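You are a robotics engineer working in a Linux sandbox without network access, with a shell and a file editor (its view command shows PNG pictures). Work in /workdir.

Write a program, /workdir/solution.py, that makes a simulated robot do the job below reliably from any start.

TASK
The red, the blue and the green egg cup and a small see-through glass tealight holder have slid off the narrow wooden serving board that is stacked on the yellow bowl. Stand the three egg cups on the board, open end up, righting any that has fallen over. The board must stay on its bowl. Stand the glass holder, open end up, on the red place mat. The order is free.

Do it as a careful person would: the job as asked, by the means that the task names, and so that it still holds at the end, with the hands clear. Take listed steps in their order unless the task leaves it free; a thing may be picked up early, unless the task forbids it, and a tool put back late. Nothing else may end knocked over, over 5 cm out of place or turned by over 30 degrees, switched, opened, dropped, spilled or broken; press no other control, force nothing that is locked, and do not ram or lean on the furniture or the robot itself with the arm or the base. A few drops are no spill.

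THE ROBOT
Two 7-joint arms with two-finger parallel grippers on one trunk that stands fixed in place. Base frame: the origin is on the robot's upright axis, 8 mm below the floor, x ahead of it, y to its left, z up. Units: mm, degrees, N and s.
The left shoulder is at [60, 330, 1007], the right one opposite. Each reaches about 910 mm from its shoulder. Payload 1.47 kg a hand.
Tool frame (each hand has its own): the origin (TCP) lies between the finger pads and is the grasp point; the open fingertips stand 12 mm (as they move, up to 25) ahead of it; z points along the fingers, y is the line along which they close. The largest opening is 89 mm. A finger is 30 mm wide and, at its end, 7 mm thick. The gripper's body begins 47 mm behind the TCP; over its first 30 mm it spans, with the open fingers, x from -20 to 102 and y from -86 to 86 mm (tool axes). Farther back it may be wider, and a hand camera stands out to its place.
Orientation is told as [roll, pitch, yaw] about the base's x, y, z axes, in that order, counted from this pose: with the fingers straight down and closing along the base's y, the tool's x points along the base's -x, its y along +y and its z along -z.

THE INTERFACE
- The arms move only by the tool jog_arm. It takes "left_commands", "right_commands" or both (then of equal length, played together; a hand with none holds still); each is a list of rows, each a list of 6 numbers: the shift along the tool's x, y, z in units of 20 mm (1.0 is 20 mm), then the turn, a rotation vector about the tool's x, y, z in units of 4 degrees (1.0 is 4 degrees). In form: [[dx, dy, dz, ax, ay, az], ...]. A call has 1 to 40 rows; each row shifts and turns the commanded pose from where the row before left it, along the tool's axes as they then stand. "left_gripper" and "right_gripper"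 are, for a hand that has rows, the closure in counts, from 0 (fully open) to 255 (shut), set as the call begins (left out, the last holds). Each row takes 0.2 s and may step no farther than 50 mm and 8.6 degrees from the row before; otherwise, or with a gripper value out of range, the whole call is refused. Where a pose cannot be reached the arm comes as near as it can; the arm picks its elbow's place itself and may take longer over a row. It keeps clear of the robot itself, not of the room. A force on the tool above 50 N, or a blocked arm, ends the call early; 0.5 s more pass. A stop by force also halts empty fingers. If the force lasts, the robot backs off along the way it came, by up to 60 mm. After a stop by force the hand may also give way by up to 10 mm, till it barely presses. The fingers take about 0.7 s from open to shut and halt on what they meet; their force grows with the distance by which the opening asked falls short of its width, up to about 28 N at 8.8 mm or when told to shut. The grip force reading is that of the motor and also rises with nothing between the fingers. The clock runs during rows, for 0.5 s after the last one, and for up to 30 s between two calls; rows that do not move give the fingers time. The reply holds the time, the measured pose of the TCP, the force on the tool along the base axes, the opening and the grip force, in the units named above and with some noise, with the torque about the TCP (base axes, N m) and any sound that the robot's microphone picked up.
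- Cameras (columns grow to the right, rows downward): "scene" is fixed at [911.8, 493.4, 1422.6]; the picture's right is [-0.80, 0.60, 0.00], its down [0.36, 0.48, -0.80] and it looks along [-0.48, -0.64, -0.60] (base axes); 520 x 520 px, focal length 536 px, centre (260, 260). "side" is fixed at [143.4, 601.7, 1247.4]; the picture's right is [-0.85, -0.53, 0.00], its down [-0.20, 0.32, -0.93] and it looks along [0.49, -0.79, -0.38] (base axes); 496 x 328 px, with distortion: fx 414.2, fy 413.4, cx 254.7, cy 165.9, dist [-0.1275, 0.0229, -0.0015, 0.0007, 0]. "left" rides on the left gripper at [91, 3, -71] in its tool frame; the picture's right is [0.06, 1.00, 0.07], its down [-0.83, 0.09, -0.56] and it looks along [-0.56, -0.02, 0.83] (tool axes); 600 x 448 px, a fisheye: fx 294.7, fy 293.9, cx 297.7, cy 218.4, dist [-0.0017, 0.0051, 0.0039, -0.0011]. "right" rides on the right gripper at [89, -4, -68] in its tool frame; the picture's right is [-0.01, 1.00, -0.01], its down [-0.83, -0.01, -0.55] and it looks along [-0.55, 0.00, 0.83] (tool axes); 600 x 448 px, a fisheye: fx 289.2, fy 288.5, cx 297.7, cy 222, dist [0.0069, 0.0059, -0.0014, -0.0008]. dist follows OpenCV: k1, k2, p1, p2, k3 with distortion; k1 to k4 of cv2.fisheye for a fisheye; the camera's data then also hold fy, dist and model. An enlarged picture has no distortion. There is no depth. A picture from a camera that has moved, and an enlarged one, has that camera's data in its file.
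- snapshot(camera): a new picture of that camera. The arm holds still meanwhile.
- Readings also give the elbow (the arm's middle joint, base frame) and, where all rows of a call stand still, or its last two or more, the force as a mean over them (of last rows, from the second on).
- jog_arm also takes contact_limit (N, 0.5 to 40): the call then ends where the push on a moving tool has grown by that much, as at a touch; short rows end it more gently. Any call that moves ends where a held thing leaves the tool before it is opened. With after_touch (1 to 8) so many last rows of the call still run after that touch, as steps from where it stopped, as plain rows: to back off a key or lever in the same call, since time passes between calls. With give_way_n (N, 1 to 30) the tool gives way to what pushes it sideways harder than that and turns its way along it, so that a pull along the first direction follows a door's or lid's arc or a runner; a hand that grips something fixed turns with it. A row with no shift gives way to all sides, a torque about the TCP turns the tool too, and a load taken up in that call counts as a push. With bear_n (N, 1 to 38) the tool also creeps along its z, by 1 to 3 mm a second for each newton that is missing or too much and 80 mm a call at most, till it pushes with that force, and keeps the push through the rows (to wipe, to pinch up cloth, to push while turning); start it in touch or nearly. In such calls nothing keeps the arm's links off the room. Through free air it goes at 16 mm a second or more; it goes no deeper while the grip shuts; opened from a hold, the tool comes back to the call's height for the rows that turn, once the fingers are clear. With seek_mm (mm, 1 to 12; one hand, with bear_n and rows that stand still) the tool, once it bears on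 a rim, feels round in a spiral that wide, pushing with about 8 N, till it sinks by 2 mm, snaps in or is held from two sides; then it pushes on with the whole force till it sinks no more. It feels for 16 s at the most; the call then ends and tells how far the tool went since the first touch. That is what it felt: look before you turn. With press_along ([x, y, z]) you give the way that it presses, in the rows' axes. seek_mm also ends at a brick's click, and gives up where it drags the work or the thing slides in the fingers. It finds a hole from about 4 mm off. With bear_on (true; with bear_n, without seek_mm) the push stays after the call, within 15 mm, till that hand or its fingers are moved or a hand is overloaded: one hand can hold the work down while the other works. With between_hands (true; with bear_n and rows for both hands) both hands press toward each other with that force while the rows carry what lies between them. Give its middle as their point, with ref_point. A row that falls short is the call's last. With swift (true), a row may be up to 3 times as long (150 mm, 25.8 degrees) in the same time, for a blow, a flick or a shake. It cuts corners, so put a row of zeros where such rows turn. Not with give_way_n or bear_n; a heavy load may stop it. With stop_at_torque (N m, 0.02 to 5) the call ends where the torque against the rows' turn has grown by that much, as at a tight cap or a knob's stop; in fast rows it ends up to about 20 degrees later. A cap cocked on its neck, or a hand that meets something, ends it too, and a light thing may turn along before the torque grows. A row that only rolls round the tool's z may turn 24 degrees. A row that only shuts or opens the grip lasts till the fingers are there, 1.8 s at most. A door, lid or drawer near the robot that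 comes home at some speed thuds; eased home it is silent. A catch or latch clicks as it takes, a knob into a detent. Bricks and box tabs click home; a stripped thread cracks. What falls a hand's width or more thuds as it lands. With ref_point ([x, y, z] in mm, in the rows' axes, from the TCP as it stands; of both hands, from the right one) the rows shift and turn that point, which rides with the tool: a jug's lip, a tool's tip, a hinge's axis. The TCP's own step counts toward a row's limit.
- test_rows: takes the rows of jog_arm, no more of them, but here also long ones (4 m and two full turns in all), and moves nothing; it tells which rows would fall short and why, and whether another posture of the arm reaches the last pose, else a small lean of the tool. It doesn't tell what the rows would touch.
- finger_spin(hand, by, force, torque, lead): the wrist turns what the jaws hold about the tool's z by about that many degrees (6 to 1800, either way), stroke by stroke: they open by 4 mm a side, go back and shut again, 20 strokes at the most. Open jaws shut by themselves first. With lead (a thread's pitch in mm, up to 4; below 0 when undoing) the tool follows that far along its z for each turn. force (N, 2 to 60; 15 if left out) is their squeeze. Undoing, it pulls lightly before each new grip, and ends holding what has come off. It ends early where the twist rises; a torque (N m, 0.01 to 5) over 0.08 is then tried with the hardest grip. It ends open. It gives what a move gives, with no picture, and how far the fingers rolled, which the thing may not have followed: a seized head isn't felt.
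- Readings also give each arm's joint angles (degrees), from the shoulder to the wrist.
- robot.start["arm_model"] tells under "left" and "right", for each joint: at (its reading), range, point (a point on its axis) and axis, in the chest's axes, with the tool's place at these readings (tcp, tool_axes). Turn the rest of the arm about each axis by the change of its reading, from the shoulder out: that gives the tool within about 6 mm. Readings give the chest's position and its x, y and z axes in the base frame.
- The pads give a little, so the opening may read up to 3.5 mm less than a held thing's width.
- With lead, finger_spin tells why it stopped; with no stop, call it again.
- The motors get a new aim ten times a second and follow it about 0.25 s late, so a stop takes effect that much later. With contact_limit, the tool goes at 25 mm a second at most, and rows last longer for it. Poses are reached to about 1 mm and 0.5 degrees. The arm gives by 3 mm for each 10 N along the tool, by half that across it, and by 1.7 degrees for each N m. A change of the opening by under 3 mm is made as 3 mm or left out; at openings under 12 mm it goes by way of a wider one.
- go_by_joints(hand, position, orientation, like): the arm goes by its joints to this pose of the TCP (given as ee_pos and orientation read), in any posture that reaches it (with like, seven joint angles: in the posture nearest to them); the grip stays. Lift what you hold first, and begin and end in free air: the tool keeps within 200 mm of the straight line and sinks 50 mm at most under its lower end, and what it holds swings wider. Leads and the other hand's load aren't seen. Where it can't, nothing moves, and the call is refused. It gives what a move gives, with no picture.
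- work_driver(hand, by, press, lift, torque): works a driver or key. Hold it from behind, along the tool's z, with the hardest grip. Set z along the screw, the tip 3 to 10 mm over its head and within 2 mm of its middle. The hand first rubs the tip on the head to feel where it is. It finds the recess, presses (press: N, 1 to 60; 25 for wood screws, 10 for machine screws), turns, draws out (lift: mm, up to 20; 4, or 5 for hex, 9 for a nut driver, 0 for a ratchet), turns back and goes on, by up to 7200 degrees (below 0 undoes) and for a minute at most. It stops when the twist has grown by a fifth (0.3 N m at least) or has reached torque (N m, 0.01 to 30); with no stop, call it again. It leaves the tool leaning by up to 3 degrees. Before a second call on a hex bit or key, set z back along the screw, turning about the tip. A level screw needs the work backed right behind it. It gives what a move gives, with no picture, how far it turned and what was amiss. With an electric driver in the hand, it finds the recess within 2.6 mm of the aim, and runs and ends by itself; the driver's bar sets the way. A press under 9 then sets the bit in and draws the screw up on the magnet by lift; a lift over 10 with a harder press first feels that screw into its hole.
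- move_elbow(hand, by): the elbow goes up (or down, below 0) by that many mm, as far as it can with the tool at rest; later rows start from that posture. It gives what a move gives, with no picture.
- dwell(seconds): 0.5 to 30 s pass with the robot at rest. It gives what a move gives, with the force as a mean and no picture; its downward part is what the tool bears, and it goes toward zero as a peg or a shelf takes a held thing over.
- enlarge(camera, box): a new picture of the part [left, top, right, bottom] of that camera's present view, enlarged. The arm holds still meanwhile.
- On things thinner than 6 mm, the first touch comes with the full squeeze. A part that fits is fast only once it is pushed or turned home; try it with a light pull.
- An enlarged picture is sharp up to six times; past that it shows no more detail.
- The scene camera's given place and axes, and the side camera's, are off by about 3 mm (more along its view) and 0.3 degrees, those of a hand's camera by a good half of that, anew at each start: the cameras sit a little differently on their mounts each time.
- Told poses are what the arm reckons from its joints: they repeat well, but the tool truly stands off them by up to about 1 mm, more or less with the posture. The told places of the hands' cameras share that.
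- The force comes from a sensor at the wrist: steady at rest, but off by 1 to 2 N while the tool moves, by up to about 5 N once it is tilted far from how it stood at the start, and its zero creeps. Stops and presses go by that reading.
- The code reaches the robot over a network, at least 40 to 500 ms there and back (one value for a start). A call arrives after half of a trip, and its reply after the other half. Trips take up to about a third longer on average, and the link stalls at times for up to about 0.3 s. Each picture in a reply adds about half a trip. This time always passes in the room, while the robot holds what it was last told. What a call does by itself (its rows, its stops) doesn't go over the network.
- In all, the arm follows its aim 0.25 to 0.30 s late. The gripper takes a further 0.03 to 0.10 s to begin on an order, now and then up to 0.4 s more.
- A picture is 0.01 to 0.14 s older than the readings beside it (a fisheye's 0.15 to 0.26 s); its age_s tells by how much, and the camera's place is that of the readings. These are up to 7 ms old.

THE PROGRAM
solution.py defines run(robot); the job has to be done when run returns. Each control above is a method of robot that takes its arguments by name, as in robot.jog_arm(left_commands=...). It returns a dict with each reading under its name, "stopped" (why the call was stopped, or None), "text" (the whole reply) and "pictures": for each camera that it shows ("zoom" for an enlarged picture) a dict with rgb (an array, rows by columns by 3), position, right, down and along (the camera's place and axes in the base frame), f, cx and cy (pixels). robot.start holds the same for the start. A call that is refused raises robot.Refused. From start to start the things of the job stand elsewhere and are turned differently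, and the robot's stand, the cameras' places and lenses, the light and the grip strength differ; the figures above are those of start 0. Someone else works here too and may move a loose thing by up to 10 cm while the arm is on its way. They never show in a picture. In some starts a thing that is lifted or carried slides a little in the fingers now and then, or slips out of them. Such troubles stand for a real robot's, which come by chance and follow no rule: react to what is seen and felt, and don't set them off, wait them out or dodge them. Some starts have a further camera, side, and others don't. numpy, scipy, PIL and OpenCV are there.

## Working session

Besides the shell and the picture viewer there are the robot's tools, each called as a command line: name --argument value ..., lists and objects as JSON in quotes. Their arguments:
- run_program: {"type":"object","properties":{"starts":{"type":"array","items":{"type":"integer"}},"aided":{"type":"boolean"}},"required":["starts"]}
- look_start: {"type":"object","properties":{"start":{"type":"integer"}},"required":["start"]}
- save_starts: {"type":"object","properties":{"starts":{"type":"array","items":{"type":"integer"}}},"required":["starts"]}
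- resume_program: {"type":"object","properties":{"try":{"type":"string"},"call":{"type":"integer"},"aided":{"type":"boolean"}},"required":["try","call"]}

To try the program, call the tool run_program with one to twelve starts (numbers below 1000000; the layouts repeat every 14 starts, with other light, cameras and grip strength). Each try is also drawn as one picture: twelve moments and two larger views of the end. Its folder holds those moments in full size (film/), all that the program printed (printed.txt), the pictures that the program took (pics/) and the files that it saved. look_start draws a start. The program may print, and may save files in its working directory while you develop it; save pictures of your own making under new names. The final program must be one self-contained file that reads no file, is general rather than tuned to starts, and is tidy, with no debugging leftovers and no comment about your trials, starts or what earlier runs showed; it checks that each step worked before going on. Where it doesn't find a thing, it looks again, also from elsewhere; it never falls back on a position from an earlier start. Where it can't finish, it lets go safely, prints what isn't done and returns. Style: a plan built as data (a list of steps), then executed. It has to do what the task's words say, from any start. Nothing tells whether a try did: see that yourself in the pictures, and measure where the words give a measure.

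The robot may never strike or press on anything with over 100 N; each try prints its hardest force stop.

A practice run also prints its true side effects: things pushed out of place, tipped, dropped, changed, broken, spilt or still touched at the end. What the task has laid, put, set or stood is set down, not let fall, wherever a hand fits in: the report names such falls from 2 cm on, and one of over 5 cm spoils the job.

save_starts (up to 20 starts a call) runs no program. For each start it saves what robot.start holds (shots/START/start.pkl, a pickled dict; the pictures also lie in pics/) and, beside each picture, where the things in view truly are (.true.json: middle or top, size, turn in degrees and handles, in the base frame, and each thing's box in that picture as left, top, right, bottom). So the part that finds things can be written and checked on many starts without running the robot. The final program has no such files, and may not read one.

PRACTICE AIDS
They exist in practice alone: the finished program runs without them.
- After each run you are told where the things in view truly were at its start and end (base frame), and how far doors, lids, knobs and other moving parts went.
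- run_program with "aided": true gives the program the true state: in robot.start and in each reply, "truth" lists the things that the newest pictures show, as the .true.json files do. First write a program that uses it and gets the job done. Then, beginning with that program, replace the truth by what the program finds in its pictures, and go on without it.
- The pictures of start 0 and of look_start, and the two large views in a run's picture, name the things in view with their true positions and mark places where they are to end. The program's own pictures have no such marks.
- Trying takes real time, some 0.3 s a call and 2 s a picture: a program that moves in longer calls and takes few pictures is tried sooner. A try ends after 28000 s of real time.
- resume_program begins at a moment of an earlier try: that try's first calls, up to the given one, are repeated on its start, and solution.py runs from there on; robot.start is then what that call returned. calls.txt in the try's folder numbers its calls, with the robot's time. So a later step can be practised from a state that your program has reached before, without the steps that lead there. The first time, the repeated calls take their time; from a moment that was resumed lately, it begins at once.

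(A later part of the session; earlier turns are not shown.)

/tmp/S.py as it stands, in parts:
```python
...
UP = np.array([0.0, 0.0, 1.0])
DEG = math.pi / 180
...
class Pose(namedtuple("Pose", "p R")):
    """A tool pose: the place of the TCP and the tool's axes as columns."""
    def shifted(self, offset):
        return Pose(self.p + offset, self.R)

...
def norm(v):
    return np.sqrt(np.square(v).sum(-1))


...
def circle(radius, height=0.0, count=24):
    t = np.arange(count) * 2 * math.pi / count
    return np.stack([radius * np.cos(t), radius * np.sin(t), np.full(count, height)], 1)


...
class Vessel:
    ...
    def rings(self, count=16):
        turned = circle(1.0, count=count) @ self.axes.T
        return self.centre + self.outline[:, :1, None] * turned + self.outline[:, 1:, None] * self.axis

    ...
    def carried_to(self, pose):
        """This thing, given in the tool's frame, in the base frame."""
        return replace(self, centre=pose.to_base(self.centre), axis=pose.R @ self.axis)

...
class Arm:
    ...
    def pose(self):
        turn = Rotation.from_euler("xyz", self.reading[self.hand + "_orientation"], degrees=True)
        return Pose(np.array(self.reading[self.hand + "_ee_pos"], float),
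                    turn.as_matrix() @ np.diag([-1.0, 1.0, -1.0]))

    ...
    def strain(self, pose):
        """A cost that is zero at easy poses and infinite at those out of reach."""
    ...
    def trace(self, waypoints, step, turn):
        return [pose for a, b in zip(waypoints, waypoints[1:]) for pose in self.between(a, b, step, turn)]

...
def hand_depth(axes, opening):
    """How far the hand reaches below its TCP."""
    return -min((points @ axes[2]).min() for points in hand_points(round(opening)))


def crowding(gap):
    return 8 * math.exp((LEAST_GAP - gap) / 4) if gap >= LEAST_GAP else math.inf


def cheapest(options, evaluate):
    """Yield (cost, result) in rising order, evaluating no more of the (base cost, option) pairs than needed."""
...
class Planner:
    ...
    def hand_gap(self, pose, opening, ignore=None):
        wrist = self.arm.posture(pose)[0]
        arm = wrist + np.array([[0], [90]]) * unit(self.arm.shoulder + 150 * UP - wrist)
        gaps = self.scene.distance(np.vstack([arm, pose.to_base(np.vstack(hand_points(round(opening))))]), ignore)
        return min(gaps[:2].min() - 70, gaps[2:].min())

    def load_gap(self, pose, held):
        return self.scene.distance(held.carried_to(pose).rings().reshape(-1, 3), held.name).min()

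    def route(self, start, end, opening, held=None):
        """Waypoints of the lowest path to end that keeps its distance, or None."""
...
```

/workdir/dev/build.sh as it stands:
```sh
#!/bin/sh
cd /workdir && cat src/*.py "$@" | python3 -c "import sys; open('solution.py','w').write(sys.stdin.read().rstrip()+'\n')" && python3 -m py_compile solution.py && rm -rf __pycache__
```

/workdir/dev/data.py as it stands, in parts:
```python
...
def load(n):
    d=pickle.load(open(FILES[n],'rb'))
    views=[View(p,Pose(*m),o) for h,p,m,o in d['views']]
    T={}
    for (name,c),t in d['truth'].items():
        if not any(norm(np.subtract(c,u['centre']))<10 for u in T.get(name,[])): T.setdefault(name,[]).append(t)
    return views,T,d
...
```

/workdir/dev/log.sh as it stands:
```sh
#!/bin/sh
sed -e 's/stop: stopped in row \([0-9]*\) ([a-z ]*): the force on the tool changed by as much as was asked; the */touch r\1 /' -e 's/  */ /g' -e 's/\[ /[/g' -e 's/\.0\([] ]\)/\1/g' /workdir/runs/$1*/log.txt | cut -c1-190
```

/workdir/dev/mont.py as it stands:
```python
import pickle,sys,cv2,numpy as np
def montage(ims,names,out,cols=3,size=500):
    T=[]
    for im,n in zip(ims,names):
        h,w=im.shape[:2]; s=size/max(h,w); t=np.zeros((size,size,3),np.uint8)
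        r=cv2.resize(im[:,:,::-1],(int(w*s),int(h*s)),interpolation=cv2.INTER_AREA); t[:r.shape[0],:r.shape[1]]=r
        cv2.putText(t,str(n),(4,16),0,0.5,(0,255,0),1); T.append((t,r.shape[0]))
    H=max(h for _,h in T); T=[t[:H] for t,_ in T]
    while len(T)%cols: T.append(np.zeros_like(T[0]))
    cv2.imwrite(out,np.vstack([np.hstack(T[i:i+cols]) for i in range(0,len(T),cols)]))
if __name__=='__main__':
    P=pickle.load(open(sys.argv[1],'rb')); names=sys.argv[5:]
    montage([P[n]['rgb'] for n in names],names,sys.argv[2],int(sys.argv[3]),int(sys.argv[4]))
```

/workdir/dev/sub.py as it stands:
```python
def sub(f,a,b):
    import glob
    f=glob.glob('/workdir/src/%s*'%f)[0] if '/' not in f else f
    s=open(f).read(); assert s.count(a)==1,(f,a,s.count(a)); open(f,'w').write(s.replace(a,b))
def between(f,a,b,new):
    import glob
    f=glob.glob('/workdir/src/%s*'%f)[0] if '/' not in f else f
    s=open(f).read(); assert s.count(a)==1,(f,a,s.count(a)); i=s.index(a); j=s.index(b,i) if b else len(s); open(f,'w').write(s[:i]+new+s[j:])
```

save_starts --starts '[20,21,22,23,24,25,26,27,29,30,31,32,33,34,35,36,37,38,39,40]'

```text
shots/20: start.pkl, pics/000_scene.true.json, pics/000_right.true.json, pics/000_left.true.json, pics/000_side.true.json
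shots/21: start.pkl, pics/000_scene.true.json, pics/000_right.true.json, pics/000_left.true.json, pics/000_side.true.json
shots/22: start.pkl, pics/000_scene.true.json, pics/000_right.true.json, pics/000_left.true.json, pics/000_side.true.json
shots/23: start.pkl, pics/000_scene.true.json, pics/000_right.true.json, pics/000_left.true.json, pics/000_side.true.json
shots/24: start.pkl, pics/000_scene.true.json, pics/000_right.true.json, pics/000_left.true.json, pics/000_side.true.json
shots/25: start.pkl, pics/000_scene.true.json, pics/000_right.true.json, pics/000_left.true.json, pics/000_side.true.json
shots/26: start.pkl, pics/000_scene.true.json, pics/000_right.true.json, pics/000_left.true.json, pics/000_side.true.json
shots/27: start.pkl, pics/000_scene.true.json, pics/000_right.true.json, pics/000_left.true.json, pics/000_side.true.json
shots/29: start.pkl, pics/000_scene.true.json, pics/000_right.true.json, pics/000_left.true.json, pics/000_side.true.json
shots/30: start.pkl, pics/000_scene.true.json, pics/000_right.true.json, pics/000_left.true.json, pics/000_side.true.json
shots/31: start.pkl, pics/000_scene.true.json, pics/000_right.true.json, pics/000_left.true.json, pics/000_side.true.json
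shots/32: start.pkl, pics/000_scene.true.json, pics/000_right.true.json, pics/000_left.true.json, pics/000_side.true.json
shots/33: start.pkl, pics/000_scene.true.json, pics/000_right.true.json, pics/000_left.true.json, pics/000_side.true.json
shots/34: start.pkl, pics/000_scene.true.json, pics/000_right.true.json, pics/000_left.true.json, pics/000_side.true.json
shots/35: start.pkl, pics/000_scene.true.json, pics/000_right.true.json, pics/000_left.true.json, pics/000_side.true.json
shots/36: start.pkl, pics/000_scene.true.json, pics/000_right.true.json, pics/000_left.true.json, pics/000_side.true.json
shots/37: start.pkl, pics/000_scene.true.json, pics/000_right.true.json, pics/000_left.true.json, pics/000_side.true.json
shots/38: start.pkl, pics/000_scene.true.json, pics/000_right.true.json, pics/000_left.true.json, pics/000_side.true.json
shots/39: start.pkl, pics/000_scene.true.json, pics/000_right.true.json, pics/000_left.true.json, pics/000_side.true.json
shots/40: start.pkl, pics/000_scene.true.json, pics/000_right.true.json, pics/000_left.true.json, pics/000_side.true.json
```

save_starts --starts '[41,42,43,44,45,46,47,48,49,50,51,52,53,54,55,56,57,58,59,60]'

```text
shots/41: start.pkl, pics/000_scene.true.json, pics/000_right.true.json, pics/000_left.true.json, pics/000_side.true.json
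shots/42: start.pkl, pics/000_scene.true.json, pics/000_right.true.json, pics/000_left.true.json, pics/000_side.true.json
shots/43: start.pkl, pics/000_scene.true.json, pics/000_right.true.json, pics/000_left.true.json, pics/000_side.true.json
shots/44: start.pkl, pics/000_scene.true.json, pics/000_right.true.json, pics/000_left.true.json, pics/000_side.true.json
shots/45: start.pkl, pics/000_scene.true.json, pics/000_right.true.json, pics/000_left.true.json, pics/000_side.true.json
shots/46: start.pkl, pics/000_scene.true.json, pics/000_right.true.json, pics/000_left.true.json, pics/000_side.true.json
shots/47: start.pkl, pics/000_scene.true.json, pics/000_right.true.json, pics/000_left.true.json, pics/000_side.true.json
shots/48: start.pkl, pics/000_scene.true.json, pics/000_right.true.json, pics/000_left.true.json, pics/000_side.true.json
shots/49: start.pkl, pics/000_scene.true.json, pics/000_right.true.json, pics/000_left.true.json, pics/000_side.true.json
shots/50: start.pkl, pics/000_scene.true.json, pics/000_right.true.json, pics/000_left.true.json, pics/000_side.true.json
shots/51: start.pkl, pics/000_scene.true.json, pics/000_right.true.json, pics/000_left.true.json, pics/000_side.true.json
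shots/52: start.pkl, pics/000_scene.true.json, pics/000_right.true.json, pics/000_left.true.json, pics/000_side.true.json
shots/53: start.pkl, pics/000_scene.true.json, pics/000_right.true.json, pics/000_left.true.json, pics/000_side.true.json
shots/54: start.pkl, pics/000_scene.true.json, pics/000_right.true.json, pics/000_left.true.json, pics/000_side.true.json
shots/55: start.pkl, pics/000_scene.true.json, pics/000_right.true.json, pics/000_left.true.json, pics/000_side.true.json
shots/56: start.pkl, pics/000_scene.true.json, pics/000_right.true.json, pics/000_left.true.json, pics/000_side.true.json
shots/57: start.pkl, pics/000_scene.true.json, pics/000_right.true.json, pics/000_left.true.json, pics/000_side.true.json
shots/58: start.pkl, pics/000_scene.true.json, pics/000_right.true.json, pics/000_left.true.json, pics/000_side.true.json
shots/59: start.pkl, pics/000_scene.true.json, pics/000_right.true.json, pics/000_left.true.json, pics/000_side.true.json
shots/60: start.pkl, pics/000_scene.true.json, pics/000_right.true.json, pics/000_left.true.json, pics/000_side.true.json
```

```bash
cd /workdir && cat > /tmp/t.py <<'E'
import json,glob,collections
L=collections.defaultdict(list)
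for n in range(61):
    T={}
    for f in glob.glob(f'shots/{n}/pics/*.true.json'):
        j=json.load(open(f)); j=j if isinstance(j,list) else j.get('things',j.get('truth'))
        for t in j:
            if t['name'] in('egg cup','tealight holder'): T[tuple(t['centre'])]=t
    if T: L[n%14].append(' '.join('%s%d'%(t['name'][0],t.get('tilt',-1))+('(%d,%d)'%tuple(t['centre'][:2]) if t.get('tilt',0)>5 else '') for t in sorted(T.values(),key=lambda t:t['centre'][1]))+' s%d/%d'%tuple([t['size'][0] for t in T.values() if t['name']==k][0] for k in('egg cup','tealight holder')))
for k in sorted(L): print(k,dict(collections.Counter(L[k])))
E
python3 /tmp/t.py; dev/log.sh 010_start0 | sed -n '/pick red/,$p' | head -22 | cut -c1-170; cat > /tmp/t.py <<'E'
import sys; sys.path.insert(0,'dev')
from data import *
ims=[cv2.imread(sorted(glob.glob(f'runs/{r}/film/*'))[0])[...,::-1] for r in ('006_start2','008_start2')]
montage(ims,['006','008'],'view/a.png',2,600)
E
python3 /tmp/t.py
```

```text
0 {'t0 e88(724,39) e0 e0 s42/68': 4}
1 {'t0 e0 e88(667,271) e0 s43/68': 5}
2 {'t0 e0 e88(666,234) e0 s45/68': 3, 't0 e0 e88(667,233) e0 s45/68': 2}
3 {'t0 e0 e0 e0 s44/68': 5}
4 {'t0 e0 e0 e88(674,324) s45/68': 5}
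5 {'t0 e0 e0 e0 s44/68': 4}
6 {'t0 e0 e37(656,408) e0 s43/68': 4}
7 {'t0 e0 e0 e0 s43/68': 4}
8 {'t0 e0 e0 e0 s43/68': 4}
9 {'t0 e0 e0 e0 s45/68': 4}
10 {'t0 e88(707,152) e0 e0 s43/68': 4}
11 {'t0 e86(645,112) e0 e0 s43/68': 4}
12 {'t0 e180(618,69) e0 e0 s44/68': 4}
13 {'t0 e0 e0 e0 s43/68': 4}
#98 t222 pick red
 short: left hand would fall short: row 2, 3, 4, 5, 6, 7, 8, 9, 10 (row 2: the arm is stretched; short by 8 mm and 0 degrees; another posture of the arm reaches the
 short: left hand would fall short: row 2, 8 (row 2: the arm is stretched; short by 8 mm and 0 degrees; another posture of the arm reaches the last pose)
 p[730.5 52.3 797.3] h35 t-10 r24 w42+19 held[-8 0 22] [0 1 0] gap10.4 top240 cpu4
 at [725.8 38.4 778.7] tilt86 err [1.8 -0.6 1.7] tilt 88
 gripped 40.8 [0.8, -0.2, 4.3] [10.7, 54.3, 10.3, 69.6, 20.0, 45.2, 37.7]
 opening 41.2
#106 t245 put red
 load [-6.2 0 34.8] [0 1 0] tilt66 err [3 0.6 0.5] tilt 70
 p[651.2 269.6 815] h-4 t0 r0 w42+19 held[-6.2 0 34.8] [0 1 0] gap86.3 top86 cpu0
 load [-6.8 0 37.4] [0 1 0] tilt90 err [2.6 -1 -0.7] tilt 91
 #113 touch r16 [651.6, 269.3, 816.5] [0.0, -0.1, 0.3] 40.8
 load [-7.7 0 38.4] [0 1 0] tilt90 err [1.8 -0.2 -0.9] tilt 91
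 release dz 1.5
 at [651.6 270.3 778.8] tilt86 err [1.6 0.3 1.8] tilt 88
#117 t263 inspect red
 at [652.1 269.6 778.8] tilt86 err [2.1 -0.4 1.8] tilt 88
#123 t273 pick red
 p[648.3 256.5 793] h-106 t-20 r-0 w43+19 held[-8 0 18] [0.9 -0 -0.4] gap16.9 top94 cpu3
 at [651.6 269.7 778.8] tilt86 err [1.6 -0.3 1.8] tilt 88
 gripped 40 [-0.5, -0.5, 0.5] [3.6, 36.2, 11.3, 98.0, -35.0, 50.8, -69.8]
 opening 40.0
```

View /workdir/view/a.png

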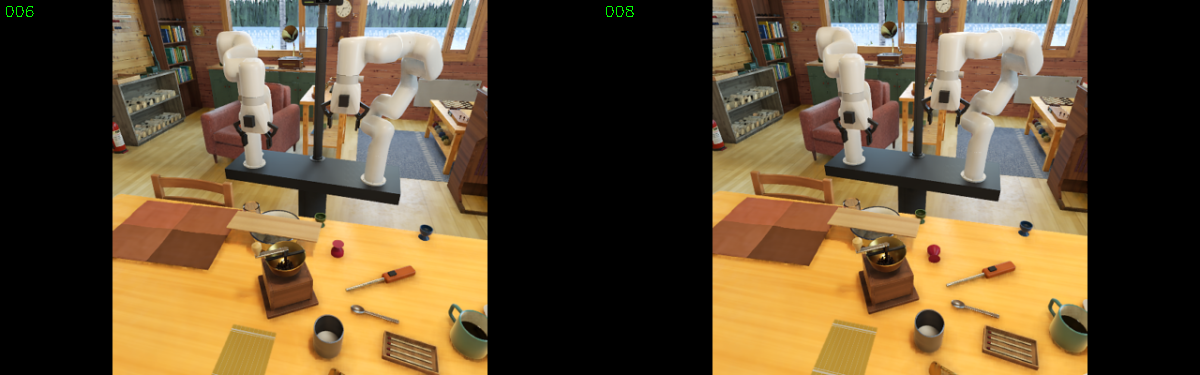

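```bash
cd /workdir && PYTHONPATH=dev python3 - <<'E'
from sub import *
between('60','''    def route(self, start''','''    def room_for''','''    def route(self, start, end, opening, held=None):
        """Waypoints of a low path to end that keeps its distance, or None. A load is kept lower still."""
        def gap(pose):
            low = pose.p[2] - hand_depth(pose.R, opening) - self.scene.table
            if held is None:
                return min(self.hand_gap(pose, opening), 2 * low)
            low = min(low, held.carried_to(pose).rings()[..., 2].min() - self.scene.table)
            return min(self.hand_gap(pose, opening, held.name), self.load_gap(pose, held), 2 * low)

        def gap_along(path):
            return min(gap(pose) for pose in self.arm.trace(path, 14, 6 * DEG))

        def shaft(pose):
            """A place at or beside the pose from which the hand can rise."""
            options = [(gap_along([pose, pose.shifted(140 * UP)]) + 2, pose)]
            if options[0][0] < min(gap(pose), 14):
                sides = [pose.shifted(side) for side in circle(40.0, count=8)]
                options += [(gap_along([pose, side, side.shifted(140 * UP)]), side) for side in sides
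                            if self.arm.strain(side) < math.inf]
            return max(options, key=lambda option: option[0])[1]

        first, last, paths = shaft(start), shaft(end), [(0.0, ([start, end],))]
        for height in (80, 110, 140, 165, 190, 220, 260, 310, 370):
            over = [pose.shifted(UP * max(self.scene.table + height - pose.p[2], 0)) for pose in (first, last)]
            paths.append((height / (60 if held else 300), ([start, first, *over, last, end],)))
        wanted = min(gap(start) - 3, gap(end) - 3, 26)

        def evaluate(path):
            least = gap_along(path)
            cost = crowding(least / 2 + 1) if least < wanted else 0.0
            return cost, [b for a, b in zip(path, path[1:-1]) if norm(a.p - b.p) > 0.1 and b is not end] + [end]

        return next(cheapest(paths, evaluate), (None, None))[1]

''')
E
python3 dev/eval_plan.py 0 3 6 10 11 12 | cut -c1-190; dev/build.sh dev/debug.py
```

```text
0 red 86>90 c19.2 h50 t-10 r12 spin68 gap4.6 op19 [-6. 16.] END => c11.2 h-4 t0 r0 spin2 gap85.9 op19 [645. 270. 780.] 68 4s
0 red 90>0 c6.2 h-108 t-20 r-0 spin-92 gap17.4 op19 [-12.  18.] w44 => c2.8 h-79 t70 r0 spin-71 gap17.5 op19 [634.  11. 866.] 140 5s
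6 glass 0>0 c4.5 h20 t40 r-0 spin-9 gap13.1 op19 [-6.  8.] w68 => c0.7 h-68 t40 r0 spin-82 gap35.4 op19 [ 708. -324.  771.] 140 5s
6 red 38>0 c7.9 h-48 t10 r-24 spin-53 gap7.8 op19 [ 6. 32.] w44 => c0.5 h-128 t-27 r-0 spin-89 gap25.1 op19 [647.  17. 849.] 165 5s
10 red 86>0 c4.3 h87 t-35 r-0 spin88 gap50.2 op19 [-12.  26.] w44 => c2.0 h-91 t51 r0 spin-72 gap11.9 op19 [685. -90. 867.] 260 3s
11 red 86>90 c17.6 h-59 t69 r0 spin-59 gap12.1 op19 [ 4. 26.] END => c11.2 h-0 t0 r0 spin4 gap45.5 op19 [630. 285. 781.] 78 4s
11 red 90>0 c6.3 h-104 t-28 r-0 spin-86 gap16.6 op19 [-10.  20.] w44 => c2.5 h-75 t62 r0 spin-71 gap16.5 op19 [678.  71. 867.] 140 3s
12 red 180>87 c21.7 h-100 t69 r0 spin-98 gap5.9 op19 [ 0. 14.] w43 => c11.3 h-85 t-25 r-0 spin-78 gap91.5 op19 [570. 375. 777.] 33 3s
12 red 87>0 c4.4 h95 t-20 r0 spin79 gap113.5 op19 [-10.  18.] w44 => c3.1 h-85 t67 r0 spin-77 gap15.6 op19 [609.  23. 865.] 140 3s
```

```bash
cd /workdir && PYTHONPATH=dev python3 - <<'E'
from sub import *
sub('60','''            over = [pose.shifted(UP * max(self.scene.table + height - pose.p[2], 0)) for pose in (first, last)]
            paths.append((height / (60 if held else 300), ([start, first, *over, last, end],)))
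''','''            up, down = (pose.shifted(UP * max(self.scene.table + height - pose.p[2], 0)) for pose in (first, last))
            paths.append((height / (60 if held else 300), ([start, first, up, down, last, end],)))
            for turning_place in (up.p, down.p) if held else ():
                turn = [Pose(turning_place, up.R), Pose(turning_place, down.R)]
                if all(self.arm.strain(pose) < math.inf for pose in turn):
                    paths.append((height / 60 + 0.7, ([start, first, up, *turn, down, last, end],)))
''')
sub('60','''            return cost, [b for a, b in zip(path, path[1:-1]) if norm(a.p - b.p) > 0.1 and b is not end] + [end]''','''            return cost, [b for a, b in zip(path, path[1:]) if norm(a.p - b.p) + abs(a.R - b.R).sum() > 0] or [end]''')
E
python3 dev/eval_plan.py 10 | cut -c1-190; dev/build.sh dev/debug.py
```

```text
10 red 86>0 c4.3 h87 t-35 r-0 spin88 gap50.2 op19 [-12.  26.] w44 => c2.0 h-91 t51 r0 spin-72 gap11.9 op19 [685. -90. 867.] 190 4s
```

run_program --starts '[61,62,63,64,65,66,67,68,69,71,72,74]' --aided true

```text
start 61: the program ran to its end; ended at 312 s after 138 calls; force stops 0; side effects: none; picture: runs/013_start61/film.png
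truly, at the start (base frame, mm): egg cup middle [528.0, 133.0, 775.0], turned -55.0 degrees; serving board middle [602.0, -106.0, 838.0], turned 96.0 degrees; egg cup middle [595.0, 226.0, 775.0], turned -40.0 degrees; egg cup middle [658.0, 273.0, 775.0], turned -174.0 degrees; tealight holder middle [472.0, -225.0, 783.0], turned -107.0 degrees; place mat middle [575.0, -521.0, 755.0], its own corners [[423.0, -287.0, 755.0], [394.0, -733.0, 755.0], [727.0, -754.0, 755.0], [755.0, -308.0, 755.0]], 100% lying open; enamel bowl middle [601.0, -101.0, 794.0], turned -84.0 degrees
truly, at the end (base frame, mm): egg cup middle [600.0, -99.0, 861.0], turned -62.0 degrees; serving board middle [602.0, -106.0, 838.0], turned 96.0 degrees; egg cup middle [609.0, -154.0, 861.0], turned -136.0 degrees; egg cup middle [597.0, -45.0, 861.0], turned 134.0 degrees; tealight holder middle [577.0, -557.0, 784.0], turned -147.0 degrees; place mat middle [575.0, -521.0, 755.0], its own corners [[423.0, -287.0, 755.0], [394.0, -733.0, 755.0], [727.0, -754.0, 755.0], [755.0, -308.0, 755.0]], 100% lying open
truly, parts that move: coffee mill crank turns from 0 (shut) to 360 (open) degrees: -0 at the start, -0 to -0 on the way, -0 at the end; coffee mill drawer slides from 0 (shut) to 85 (open) mm: 0 at the start, 0 to 0 on the way, 0 at the end; lighter button slides from 0 (shut) to 5 (open) mm: -0 at the start, -0 to -0 on the way, -0 at the end; kitchen scale tare button slides from 0 (shut) to 2 (open) mm: -0 at the start, -0 to -0 on the way, -0 at the end

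start 62: the program ran to its end; ended at 352 s after 132 calls; force stops 0; side effects: none; picture: runs/013_start62/film.png
truly, at the start (base frame, mm): egg cup middle [528.0, 309.0, 762.0], turned -102.0 degrees; serving board middle [668.0, 63.0, 825.0], turned 68.0 degrees; egg cup middle [687.0, 428.0, 762.0], turned -67.0 degrees; egg cup middle [656.0, 408.0, 769.0], turned -121.0 degrees; tealight holder middle [573.0, -78.0, 770.0], turned -86.0 degrees; place mat middle [733.0, -347.0, 742.0], its own corners [[541.0, -145.0, 742.0], [595.0, -589.0, 742.0], [925.0, -549.0, 742.0], [872.0, -105.0, 742.0]], 100% lying open; enamel bowl middle [672.0, 65.0, 781.0], turned -86.0 degrees
truly, at the end (base frame, mm): egg cup middle [670.0, 68.0, 848.0], turned -66.0 degrees; serving board middle [668.0, 63.0, 825.0], turned 68.0 degrees; egg cup middle [689.0, 117.0, 848.0], turned -61.0 degrees; egg cup middle [640.0, 13.0, 848.0], turned -156.0 degrees; tealight holder middle [715.0, -349.0, 771.0], turned -174.0 degrees; place mat middle [733.0, -347.0, 742.0], its own corners [[541.0, -145.0, 742.0], [595.0, -589.0, 742.0], [925.0, -549.0, 742.0], [872.0, -105.0, 742.0]], 100% lying open; lighter button middle [726.0, 481.0, 766.0], slid to -0.0 (shut 0.0, open 5.0); gas lighter middle [744.0, 448.0, 752.0], turned -61.0 degrees
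truly, parts that move: coffee mill crank turns from 0 (shut) to 360 (open) degrees: -0 at the start, -0 to -0 on the way, -0 at the end; coffee mill drawer slides from 0 (shut) to 85 (open) mm: 0 at the start, 0 to 0 on the way, 0 at the end; lighter button slides from 0 (shut) to 5 (open) mm: -0 at the start, -0 to -0 on the way, -0 at the end; kitchen scale tare button slides from 0 (shut) to 2 (open) mm: -0 at the start, -0 to -0 on the way, -0 at the end

start 63: the program ran to its end; ended at 392 s after 158 calls; force stops 0; side effects: none; picture: runs/013_start63/film.png
truly, at the start (base frame, mm): egg cup middle [697.0, 137.0, 774.0], turned 49.0 degrees; serving board middle [593.0, -92.0, 837.0], turned -72.0 degrees; egg cup middle [664.0, 283.0, 774.0], turned -2.0 degrees; egg cup middle [630.0, 94.0, 774.0], turned -96.0 degrees; tealight holder middle [467.0, -182.0, 783.0], turned -88.0 degrees; place mat middle [574.0, -487.0, 755.0], its own corners [[423.0, -252.0, 755.0], [393.0, -698.0, 755.0], [725.0, -721.0, 755.0], [755.0, -275.0, 755.0]], 100% lying open; enamel bowl middle [592.0, -86.0, 794.0], turned -104.0 degrees
truly, at the end (base frame, mm): egg cup middle [577.0, -32.0, 861.0], turned 39.0 degrees; serving board middle [593.0, -92.0, 837.0], turned -72.0 degrees; egg cup middle [609.0, -138.0, 861.0], turned -70.0 degrees; egg cup middle [592.0, -88.0, 861.0], turned -123.0 degrees; tealight holder middle [576.0, -516.0, 784.0], turned -137.0 degrees; place mat middle [574.0, -487.0, 755.0], its own corners [[423.0, -252.0, 755.0], [393.0, -698.0, 755.0], [725.0, -721.0, 755.0], [755.0, -275.0, 755.0]], 100% lying open; lighter button middle [728.0, 333.0, 779.0], slid to -0.0 (shut 0.0, open 5.0); gas lighter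 middle [730.0, 295.0, 765.0], turned -88.0 degrees
truly, parts that move: coffee mill crank turns from 0 (shut) to 360 (open) degrees: -0 at the start, -0 to -0 on the way, -0 at the end; coffee mill drawer slides from 0 (shut) to 85 (open) mm: 0 at the start, 0 to 0 on the way, 0 at the end; lighter button slides from 0 (shut) to 5 (open) mm: -0 at the start, -0 to -0 on the way, -0 at the end; kitchen scale tare button slides from 0 (shut) to 2 (open) mm: -0 at the start, -0 to -0 on the way, -0 at the end
Setback: the green one is not where it was expected.

start 64: the program ran to its end; ended at 541 s after 206 calls; force stops 0; side effects: none; picture: runs/013_start64/film.png
truly, at the start (base frame, mm): egg cup middle [636.0, 313.0, 769.0], turned -169.0 degrees; serving board middle [651.0, 34.0, 832.0], turned 104.0 degrees; egg cup middle [598.0, 560.0, 769.0], turned 31.0 degrees; egg cup middle [648.0, 216.0, 769.0], turned -85.0 degrees; tealight holder middle [552.0, -102.0, 777.0], turned -73.0 degrees; place mat middle [708.0, -364.0, 749.0], its own corners [[514.0, -164.0, 749.0], [572.0, -608.0, 749.0], [902.0, -564.0, 749.0], [844.0, -121.0, 749.0]], 100% lying open
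truly, at the end (base frame, mm): egg cup middle [664.0, -14.0, 855.0], turned 170.0 degrees; serving board middle [651.0, 34.0, 832.0], turned 104.0 degrees; egg cup middle [648.0, 35.0, 855.0], turned -71.0 degrees; egg cup middle [637.0, 87.0, 855.0], turned 98.0 degrees; tealight holder middle [660.0, -294.0, 778.0], turned -94.0 degrees; place mat middle [708.0, -364.0, 749.0], its own corners [[514.0, -164.0, 749.0], [572.0, -608.0, 749.0], [902.0, -564.0, 749.0], [844.0, -121.0, 749.0]], 100% lying open; lighter button middle [725.0, 451.0, 773.0], slid to -0.0 (shut 0.0, open 5.0); gas lighter middle [734.0, 415.0, 759.0], turned -76.0 degrees
truly, parts that move: coffee mill crank turns from 0 (shut) to 360 (open) degrees: -0 at the start, -0 to -0 on the way, -0 at the end; coffee mill drawer slides from 0 (shut) to 85 (open) mm: 0 at the start, 0 to 0 on the way, 0 at the end; lighter button slides from 0 (shut) to 5 (open) mm: -0 at the start, -0 to -0 on the way, -0 at the end; kitchen scale tare button slides from 0 (shut) to 2 (open) mm: -0 at the start, -0 to -0 on the way, -0 at the end
Setback: the red one is not where it was expected.

start 65: the program ran to its end; ended at 337 s after 139 calls; force stops 0; side effects: none; picture: runs/013_start65/film.png
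truly, at the start (base frame, mm): egg cup middle [690.0, 221.0, 775.0], turned -173.0 degrees; serving board middle [597.0, 38.0, 838.0], turned 121.0 degrees; egg cup middle [507.0, 208.0, 775.0], turned 10.0 degrees; egg cup middle [620.0, 204.0, 775.0], turned -88.0 degrees; tealight holder middle [553.0, -102.0, 783.0], turned 170.0 degrees; place mat middle [647.0, -379.0, 755.0], its own corners [[464.0, -168.0, 755.0], [497.0, -614.0, 755.0], [829.0, -589.0, 755.0], [796.0, -144.0, 755.0]], 100% lying open; enamel bowl middle [597.0, 33.0, 794.0], turned -87.0 degrees
truly, at the end (base frame, mm): egg cup middle [603.0, 35.0, 862.0], turned 107.0 degrees; serving board middle [597.0, 38.0, 838.0], turned 121.0 degrees; egg cup middle [575.0, 80.0, 862.0], turned 8.0 degrees; egg cup middle [630.0, -14.0, 862.0], turned -112.0 degrees; tealight holder middle [649.0, -379.0, 784.0], turned 141.0 degrees; place mat middle [647.0, -379.0, 755.0], its own corners [[464.0, -168.0, 755.0], [497.0, -614.0, 755.0], [829.0, -589.0, 755.0], [796.0, -144.0, 755.0]], 100% lying open; lighter button middle [678.0, 452.0, 779.0], slid to -0.0 (shut 0.0, open 5.0); gas lighter middle [688.0, 416.0, 765.0], turned -75.0 degrees; stoneware mug middle [769.0, 592.0, 794.0], turned -135.0 degrees
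truly, parts that move: coffee mill crank turns from 0 (shut) to 360 (open) degrees: -0 at the start, -0 to -0 on the way, -0 at the end; coffee mill drawer slides from 0 (shut) to 85 (open) mm: 0 at the start, 0 to 0 on the way, 0 at the end; lighter button slides from 0 (shut) to 5 (open) mm: -0 at the start, -0 to -0 on the way, -0 at the end

start 66: the program ran to its end; ended at 306 s after 132 calls; force stops 0; side effects: none; picture: runs/013_start66/film.png
truly, at the start (base frame, mm): egg cup middle [668.0, 362.0, 780.0], turned 76.0 degrees; serving board middle [684.0, -34.0, 843.0], turned -91.0 degrees; egg cup middle [573.0, 211.0, 780.0], turned 55.0 degrees; egg cup middle [707.0, 152.0, 778.0], turned -8.0 degrees; tealight holder middle [562.0, -185.0, 788.0], turned -105.0 degrees; place mat middle [695.0, -463.0, 760.0], its own corners [[525.0, -242.0, 760.0], [533.0, -689.0, 760.0], [866.0, -683.0, 760.0], [858.0, -236.0, 760.0]], 100% lying open
truly, at the end (base frame, mm): egg cup middle [685.0, 19.0, 866.0], turned -8.0 degrees; serving board middle [684.0, -34.0, 843.0], turned -91.0 degrees; egg cup middle [685.0, -37.0, 866.0], turned 36.0 degrees; egg cup middle [683.0, -92.0, 866.0], turned -129.0 degrees; tealight holder middle [672.0, -439.0, 789.0], turned -127.0 degrees; place mat middle [695.0, -463.0, 760.0], its own corners [[525.0, -242.0, 760.0], [533.0, -689.0, 760.0], [866.0, -683.0, 760.0], [858.0, -236.0, 760.0]], 100% lying open; lighter button middle [771.0, 414.0, 784.0], slid to -0.0 (shut 0.0, open 5.0); gas lighter middle [797.0, 387.0, 770.0], turned -45.0 degrees
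truly, parts that move: coffee mill crank turns from 0 (shut) to 360 (open) degrees: -0 at the start, -0 to -0 on the way, -0 at the end; coffee mill drawer slides from 0 (shut) to 85 (open) mm: 0 at the start, 0 to 0 on the way, 0 at the end; lighter button slides from 0 (shut) to 5 (open) mm: -0 at the start, -0 to -0 on the way, -0 at the end; kitchen scale tare button slides from 0 (shut) to 2 (open) mm: -0 at the start, -0 to -0 on the way, -0 at the end

start 67: the program ran to its end; ended at 349 s after 155 calls; force stops 0; side effects: none; picture: runs/013_start67/film.png
truly, at the start (base frame, mm): egg cup middle [541.0, 294.0, 779.0], turned 116.0 degrees; serving board middle [677.0, 12.0, 842.0], turned 90.0 degrees; egg cup middle [538.0, 145.0, 779.0], turned -164.0 degrees; egg cup middle [645.0, 112.0, 778.0], turned 131.0 degrees; tealight holder middle [566.0, -132.0, 788.0], turned -90.0 degrees; place mat middle [693.0, -416.0, 759.0], its own corners [[519.0, -198.0, 760.0], [534.0, -645.0, 760.0], [867.0, -633.0, 760.0], [852.0, -186.0, 760.0]], 100% lying open; enamel bowl middle [674.0, 14.0, 799.0], turned -89.0 degrees
truly, at the end (base frame, mm): egg cup middle [678.0, -41.0, 866.0], turned 82.0 degrees; serving board middle [677.0, 12.0, 842.0], turned 90.0 degrees; egg cup middle [678.0, 16.0, 866.0], turned 140.0 degrees; egg cup middle [676.0, 71.0, 866.0], turned 176.0 degrees; tealight holder middle [671.0, -405.0, 789.0], turned -124.0 degrees; place mat middle [693.0, -416.0, 759.0], its own corners [[519.0, -198.0, 760.0], [534.0, -645.0, 760.0], [867.0, -633.0, 760.0], [852.0, -186.0, 760.0]], 100% lying open; gas lighter middle [782.0, 333.0, 770.0], turned -47.0 degrees
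truly, parts that move: coffee mill crank turns from 0 (shut) to 360 (open) degrees: -0 at the start, -0 to -0 on the way, -0 at the end; coffee mill drawer slides from 0 (shut) to 85 (open) mm: 0 at the start, 0 to 0 on the way, 0 at the end; lighter button slides from 0 (shut) to 5 (open) mm: -0 at the start, -0 to -0 on the way, -0 at the end; kitchen scale tare button slides from 0 (shut) to 2 (open) mm: -0 at the start, -0 to -0 on the way, -0 at the end

start 68: the program ran to its end; ended at 396 s after 157 calls; force stops 0; side effects: none; picture: runs/013_start68/film.png
truly, at the start (base frame, mm): egg cup middle [603.0, 423.0, 778.0], turned 136.0 degrees; serving board middle [601.0, -28.0, 841.0], turned -100.0 degrees; egg cup middle [484.0, 247.0, 778.0], turned 31.0 degrees; egg cup middle [618.0, 69.0, 778.0], turned 77.0 degrees; tealight holder middle [457.0, -41.0, 786.0], turned 168.0 degrees; place mat middle [624.0, -436.0, 758.0], its own corners [[447.0, -220.0, 758.0], [468.0, -667.0, 758.0], [800.0, -651.0, 758.0], [780.0, -205.0, 758.0]], 100% lying open; enamel bowl middle [596.0, -31.0, 797.0], turned -99.0 degrees
truly, at the end (base frame, mm): egg cup middle [604.0, -31.0, 865.0], turned 28.0 degrees; serving board middle [601.0, -28.0, 841.0], turned -100.0 degrees; egg cup middle [592.0, -85.0, 865.0], turned -2.0 degrees; egg cup middle [611.0, 19.0, 865.0], turned 133.0 degrees; tealight holder middle [624.0, -467.0, 787.0], turned 119.0 degrees; place mat middle [624.0, -436.0, 758.0], its own corners [[447.0, -220.0, 758.0], [468.0, -667.0, 758.0], [800.0, -651.0, 758.0], [780.0, -205.0, 758.0]], 100% lying open; lighter button middle [758.0, 371.0, 782.0], slid to -0.0 (shut 0.0, open 5.0)
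truly, parts that move: coffee mill crank turns from 0 (shut) to 360 (open) degrees: -0 at the start, -0 to -0 on the way, -0 at the end; coffee mill drawer slides from 0 (shut) to 85 (open) mm: 0 at the start, 0 to 0 on the way, 0 at the end; lighter button slides from 0 (shut) to 5 (open) mm: -0 at the start, -0 to -0 on the way, -0 at the end; kitchen scale tare button slides from 0 (shut) to 2 (open) mm: -0 at the start, -0 to -0 on the way, -0 at the end

start 69: the program ran to its end; ended at 351 s after 142 calls; force stops 0; side effects: none; picture: runs/013_start69/film.png
truly, at the start (base frame, mm): egg cup middle [659.0, 408.0, 777.0], turned -100.0 degrees; serving board middle [631.0, -40.0, 840.0], turned 77.0 degrees; egg cup middle [675.0, 182.0, 777.0], turned -96.0 degrees; egg cup middle [635.0, 158.0, 777.0], turned -88.0 degrees; tealight holder middle [516.0, -143.0, 785.0], turned -78.0 degrees; place mat middle [667.0, -424.0, 757.0], its own corners [[483.0, -215.0, 757.0], [520.0, -661.0, 757.0], [852.0, -633.0, 757.0], [815.0, -188.0, 757.0]], 100% lying open; enamel bowl middle [631.0, -36.0, 796.0], turned -97.0 degrees
truly, at the end (base frame, mm): egg cup middle [622.0, -89.0, 863.0], turned -140.0 degrees; serving board middle [631.0, -40.0, 840.0], turned 77.0 degrees; egg cup middle [643.0, 17.0, 863.0], turned -107.0 degrees; egg cup middle [631.0, -36.0, 863.0], turned -76.0 degrees; tealight holder middle [649.0, -452.0, 786.0], turned -113.0 degrees; place mat middle [667.0, -424.0, 757.0], its own corners [[483.0, -215.0, 757.0], [520.0, -661.0, 757.0], [852.0, -633.0, 757.0], [815.0, -188.0, 757.0]], 100% lying open; lighter button middle [741.0, 460.0, 781.0], slid to -0.0 (shut 0.0, open 5.0); gas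 lighter middle [739.0, 422.0, 767.0], turned -93.0 degrees
truly, parts that move: coffee mill crank turns from 0 (shut) to 360 (open) degrees: -0 at the start, -0 to -0 on the way, -0 at the end; coffee mill drawer slides from 0 (shut) to 85 (open) mm: 0 at the start, 0 to 0 on the way, 0 at the end; lighter button slides from 0 (shut) to 5 (open) mm: -0 at the start, -0 to -0 on the way, -0 at the end; kitchen scale tare button slides from 0 (shut) to 2 (open) mm: -0 at the start, -0 to -0 on the way, -0 at the end

start 71: the program ran to its end; ended at 320 s after 132 calls; force stops 0; side effects: none; picture: runs/013_start71/film.png
truly, at the start (base frame, mm): egg cup middle [493.0, 187.0, 773.0], turned -122.0 degrees; serving board middle [618.0, 72.0, 836.0], turned -73.0 degrees; egg cup middle [502.0, 616.0, 773.0], turned 20.0 degrees; egg cup middle [667.0, 271.0, 772.0], turned 29.0 degrees; tealight holder middle [523.0, -93.0, 782.0], turned -84.0 degrees; place mat middle [695.0, -348.0, 753.0], its own corners [[494.0, -154.0, 754.0], [566.0, -596.0, 754.0], [895.0, -542.0, 754.0], [823.0, -101.0, 754.0]], 100% lying open; enamel bowl middle [622.0, 71.0, 793.0], turned -83.0 degrees
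truly, at the end (base frame, mm): egg cup middle [619.0, 68.0, 860.0], turned 176.0 degrees; serving board middle [618.0, 72.0, 836.0], turned -73.0 degrees; egg cup middle [635.0, 16.0, 860.0], turned -44.0 degrees; egg cup middle [601.0, 122.0, 860.0], turned -111.0 degrees; tealight holder middle [673.0, -337.0, 783.0], turned -112.0 degrees; place mat middle [695.0, -348.0, 753.0], its own corners [[494.0, -154.0, 754.0], [566.0, -596.0, 754.0], [895.0, -542.0, 754.0], [823.0, -101.0, 754.0]], 100% lying open; lighter button middle [671.0, 473.0, 778.0], slid to -0.0 (shut 0.0, open 5.0); gas lighter middle [690.0, 441.0, 764.0], turned -58.0 degrees
truly, parts that move: coffee mill crank turns from 0 (shut) to 360 (open) degrees: -0 at the start, -0 to -0 on the way, -0 at the end; coffee mill drawer slides from 0 (shut) to 85 (open) mm: 0 at the start, 0 to 0 on the way, 0 at the end; lighter button slides from 0 (shut) to 5 (open) mm: -0 at the start, -0 to -0 on the way, -0 at the end; kitchen scale tare button slides from 0 (shut) to 2 (open) mm: -0 at the start, -0 to -0 on the way, -0 at the end

start 72: the program ran to its end; ended at 330 s after 132 calls; force stops 0; side effects: none; picture: runs/013_start72/film.png
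truly, at the start (base frame, mm): egg cup middle [486.0, 148.0, 762.0], turned 68.0 degrees; serving board middle [635.0, 13.0, 824.0], turned -87.0 degrees; egg cup middle [449.0, 538.0, 762.0], turned 127.0 degrees; egg cup middle [667.0, 233.0, 761.0], turned 104.0 degrees; tealight holder middle [518.0, -132.0, 769.0], turned -87.0 degrees; place mat middle [679.0, -394.0, 741.0], its own corners [[486.0, -192.0, 741.0], [541.0, -636.0, 741.0], [872.0, -595.0, 741.0], [816.0, -151.0, 741.0]], 100% lying open; enamel bowl middle [630.0, 17.0, 781.0], turned -87.0 degrees
truly, at the end (base frame, mm): egg cup middle [636.0, 17.0, 849.0], turned 55.0 degrees; serving board middle [635.0, 13.0, 824.0], turned -87.0 degrees; egg cup middle [639.0, -37.0, 849.0], turned -18.0 degrees; egg cup middle [630.0, 71.0, 849.0], turned -169.0 degrees; tealight holder middle [659.0, -405.0, 770.0], turned -113.0 degrees; place mat middle [679.0, -394.0, 741.0], its own corners [[486.0, -192.0, 741.0], [541.0, -636.0, 741.0], [872.0, -595.0, 741.0], [816.0, -151.0, 741.0]], 100% lying open; lighter button middle [684.0, 420.0, 766.0], slid to -0.0 (shut 0.0, open 5.0); gas lighter middle [705.0, 389.0, 751.0], turned -55.0 degrees
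truly, parts that move: coffee mill crank turns from 0 (shut) to 360 (open) degrees: -0 at the start, -0 to -0 on the way, -0 at the end; coffee mill drawer slides from 0 (shut) to 85 (open) mm: 0 at the start, 0 to 0 on the way, 0 at the end; lighter button slides from 0 (shut) to 5 (open) mm: -0 at the start, -0 to -0 on the way, -0 at the end; kitchen scale tare button slides from 0 (shut) to 2 (open) mm: -0 at the start, -0 to -0 on the way, -0 at the end

start 74: the program ran to its end; ended at 374 s after 132 calls; force stops 0; side effects: none; picture: runs/013_start74/film.png
truly, at the start (base frame, mm): egg cup middle [473.0, 64.0, 778.0], turned 79.0 degrees; serving board middle [611.0, 24.0, 840.0], turned -104.0 degrees; egg cup middle [698.0, 198.0, 778.0], turned -65.0 degrees; egg cup middle [674.0, 324.0, 776.0], turned -48.0 degrees; tealight holder middle [503.0, -118.0, 785.0], turned -77.0 degrees; place mat middle [652.0, -388.0, 757.0], its own corners [[469.0, -177.0, 757.0], [502.0, -623.0, 757.0], [834.0, -598.0, 757.0], [802.0, -153.0, 757.0]], 100% lying open; enamel bowl middle [610.0, 26.0, 797.0], turned -88.0 degrees
truly, at the end (base frame, mm): egg cup middle [597.0, -29.0, 864.0], turned 85.0 degrees; serving board middle [611.0, 24.0, 840.0], turned -104.0 degrees; egg cup middle [610.0, 23.0, 864.0], turned -83.0 degrees; egg cup middle [625.0, 78.0, 864.0], turned 24.0 degrees; tealight holder middle [656.0, -408.0, 786.0], turned -121.0 degrees; place mat middle [652.0, -388.0, 757.0], its own corners [[469.0, -177.0, 757.0], [502.0, -623.0, 757.0], [834.0, -598.0, 757.0], [802.0, -153.0, 757.0]], 100% lying open; lighter button middle [716.0, 502.0, 781.0], slid to -0.0 (shut 0.0, open 5.0); gas lighter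 middle [721.0, 465.0, 767.0], turned -83.0 degrees
truly, parts that move: coffee mill crank turns from 0 (shut) to 360 (open) degrees: -0 at the start, -0 to -0 on the way, -0 at the end; coffee mill drawer slides from 0 (shut) to 85 (open) mm: 0 at the start, 0 to 0 on the way, 0 at the end; lighter button slides from 0 (shut) to 5 (open) mm: -0 at the start, -0 to -0 on the way, -0 at the end; kitchen scale tare button slides from 0 (shut) to 2 (open) mm: -0 at the start, -0 to -0 on the way, -0 at the end
```

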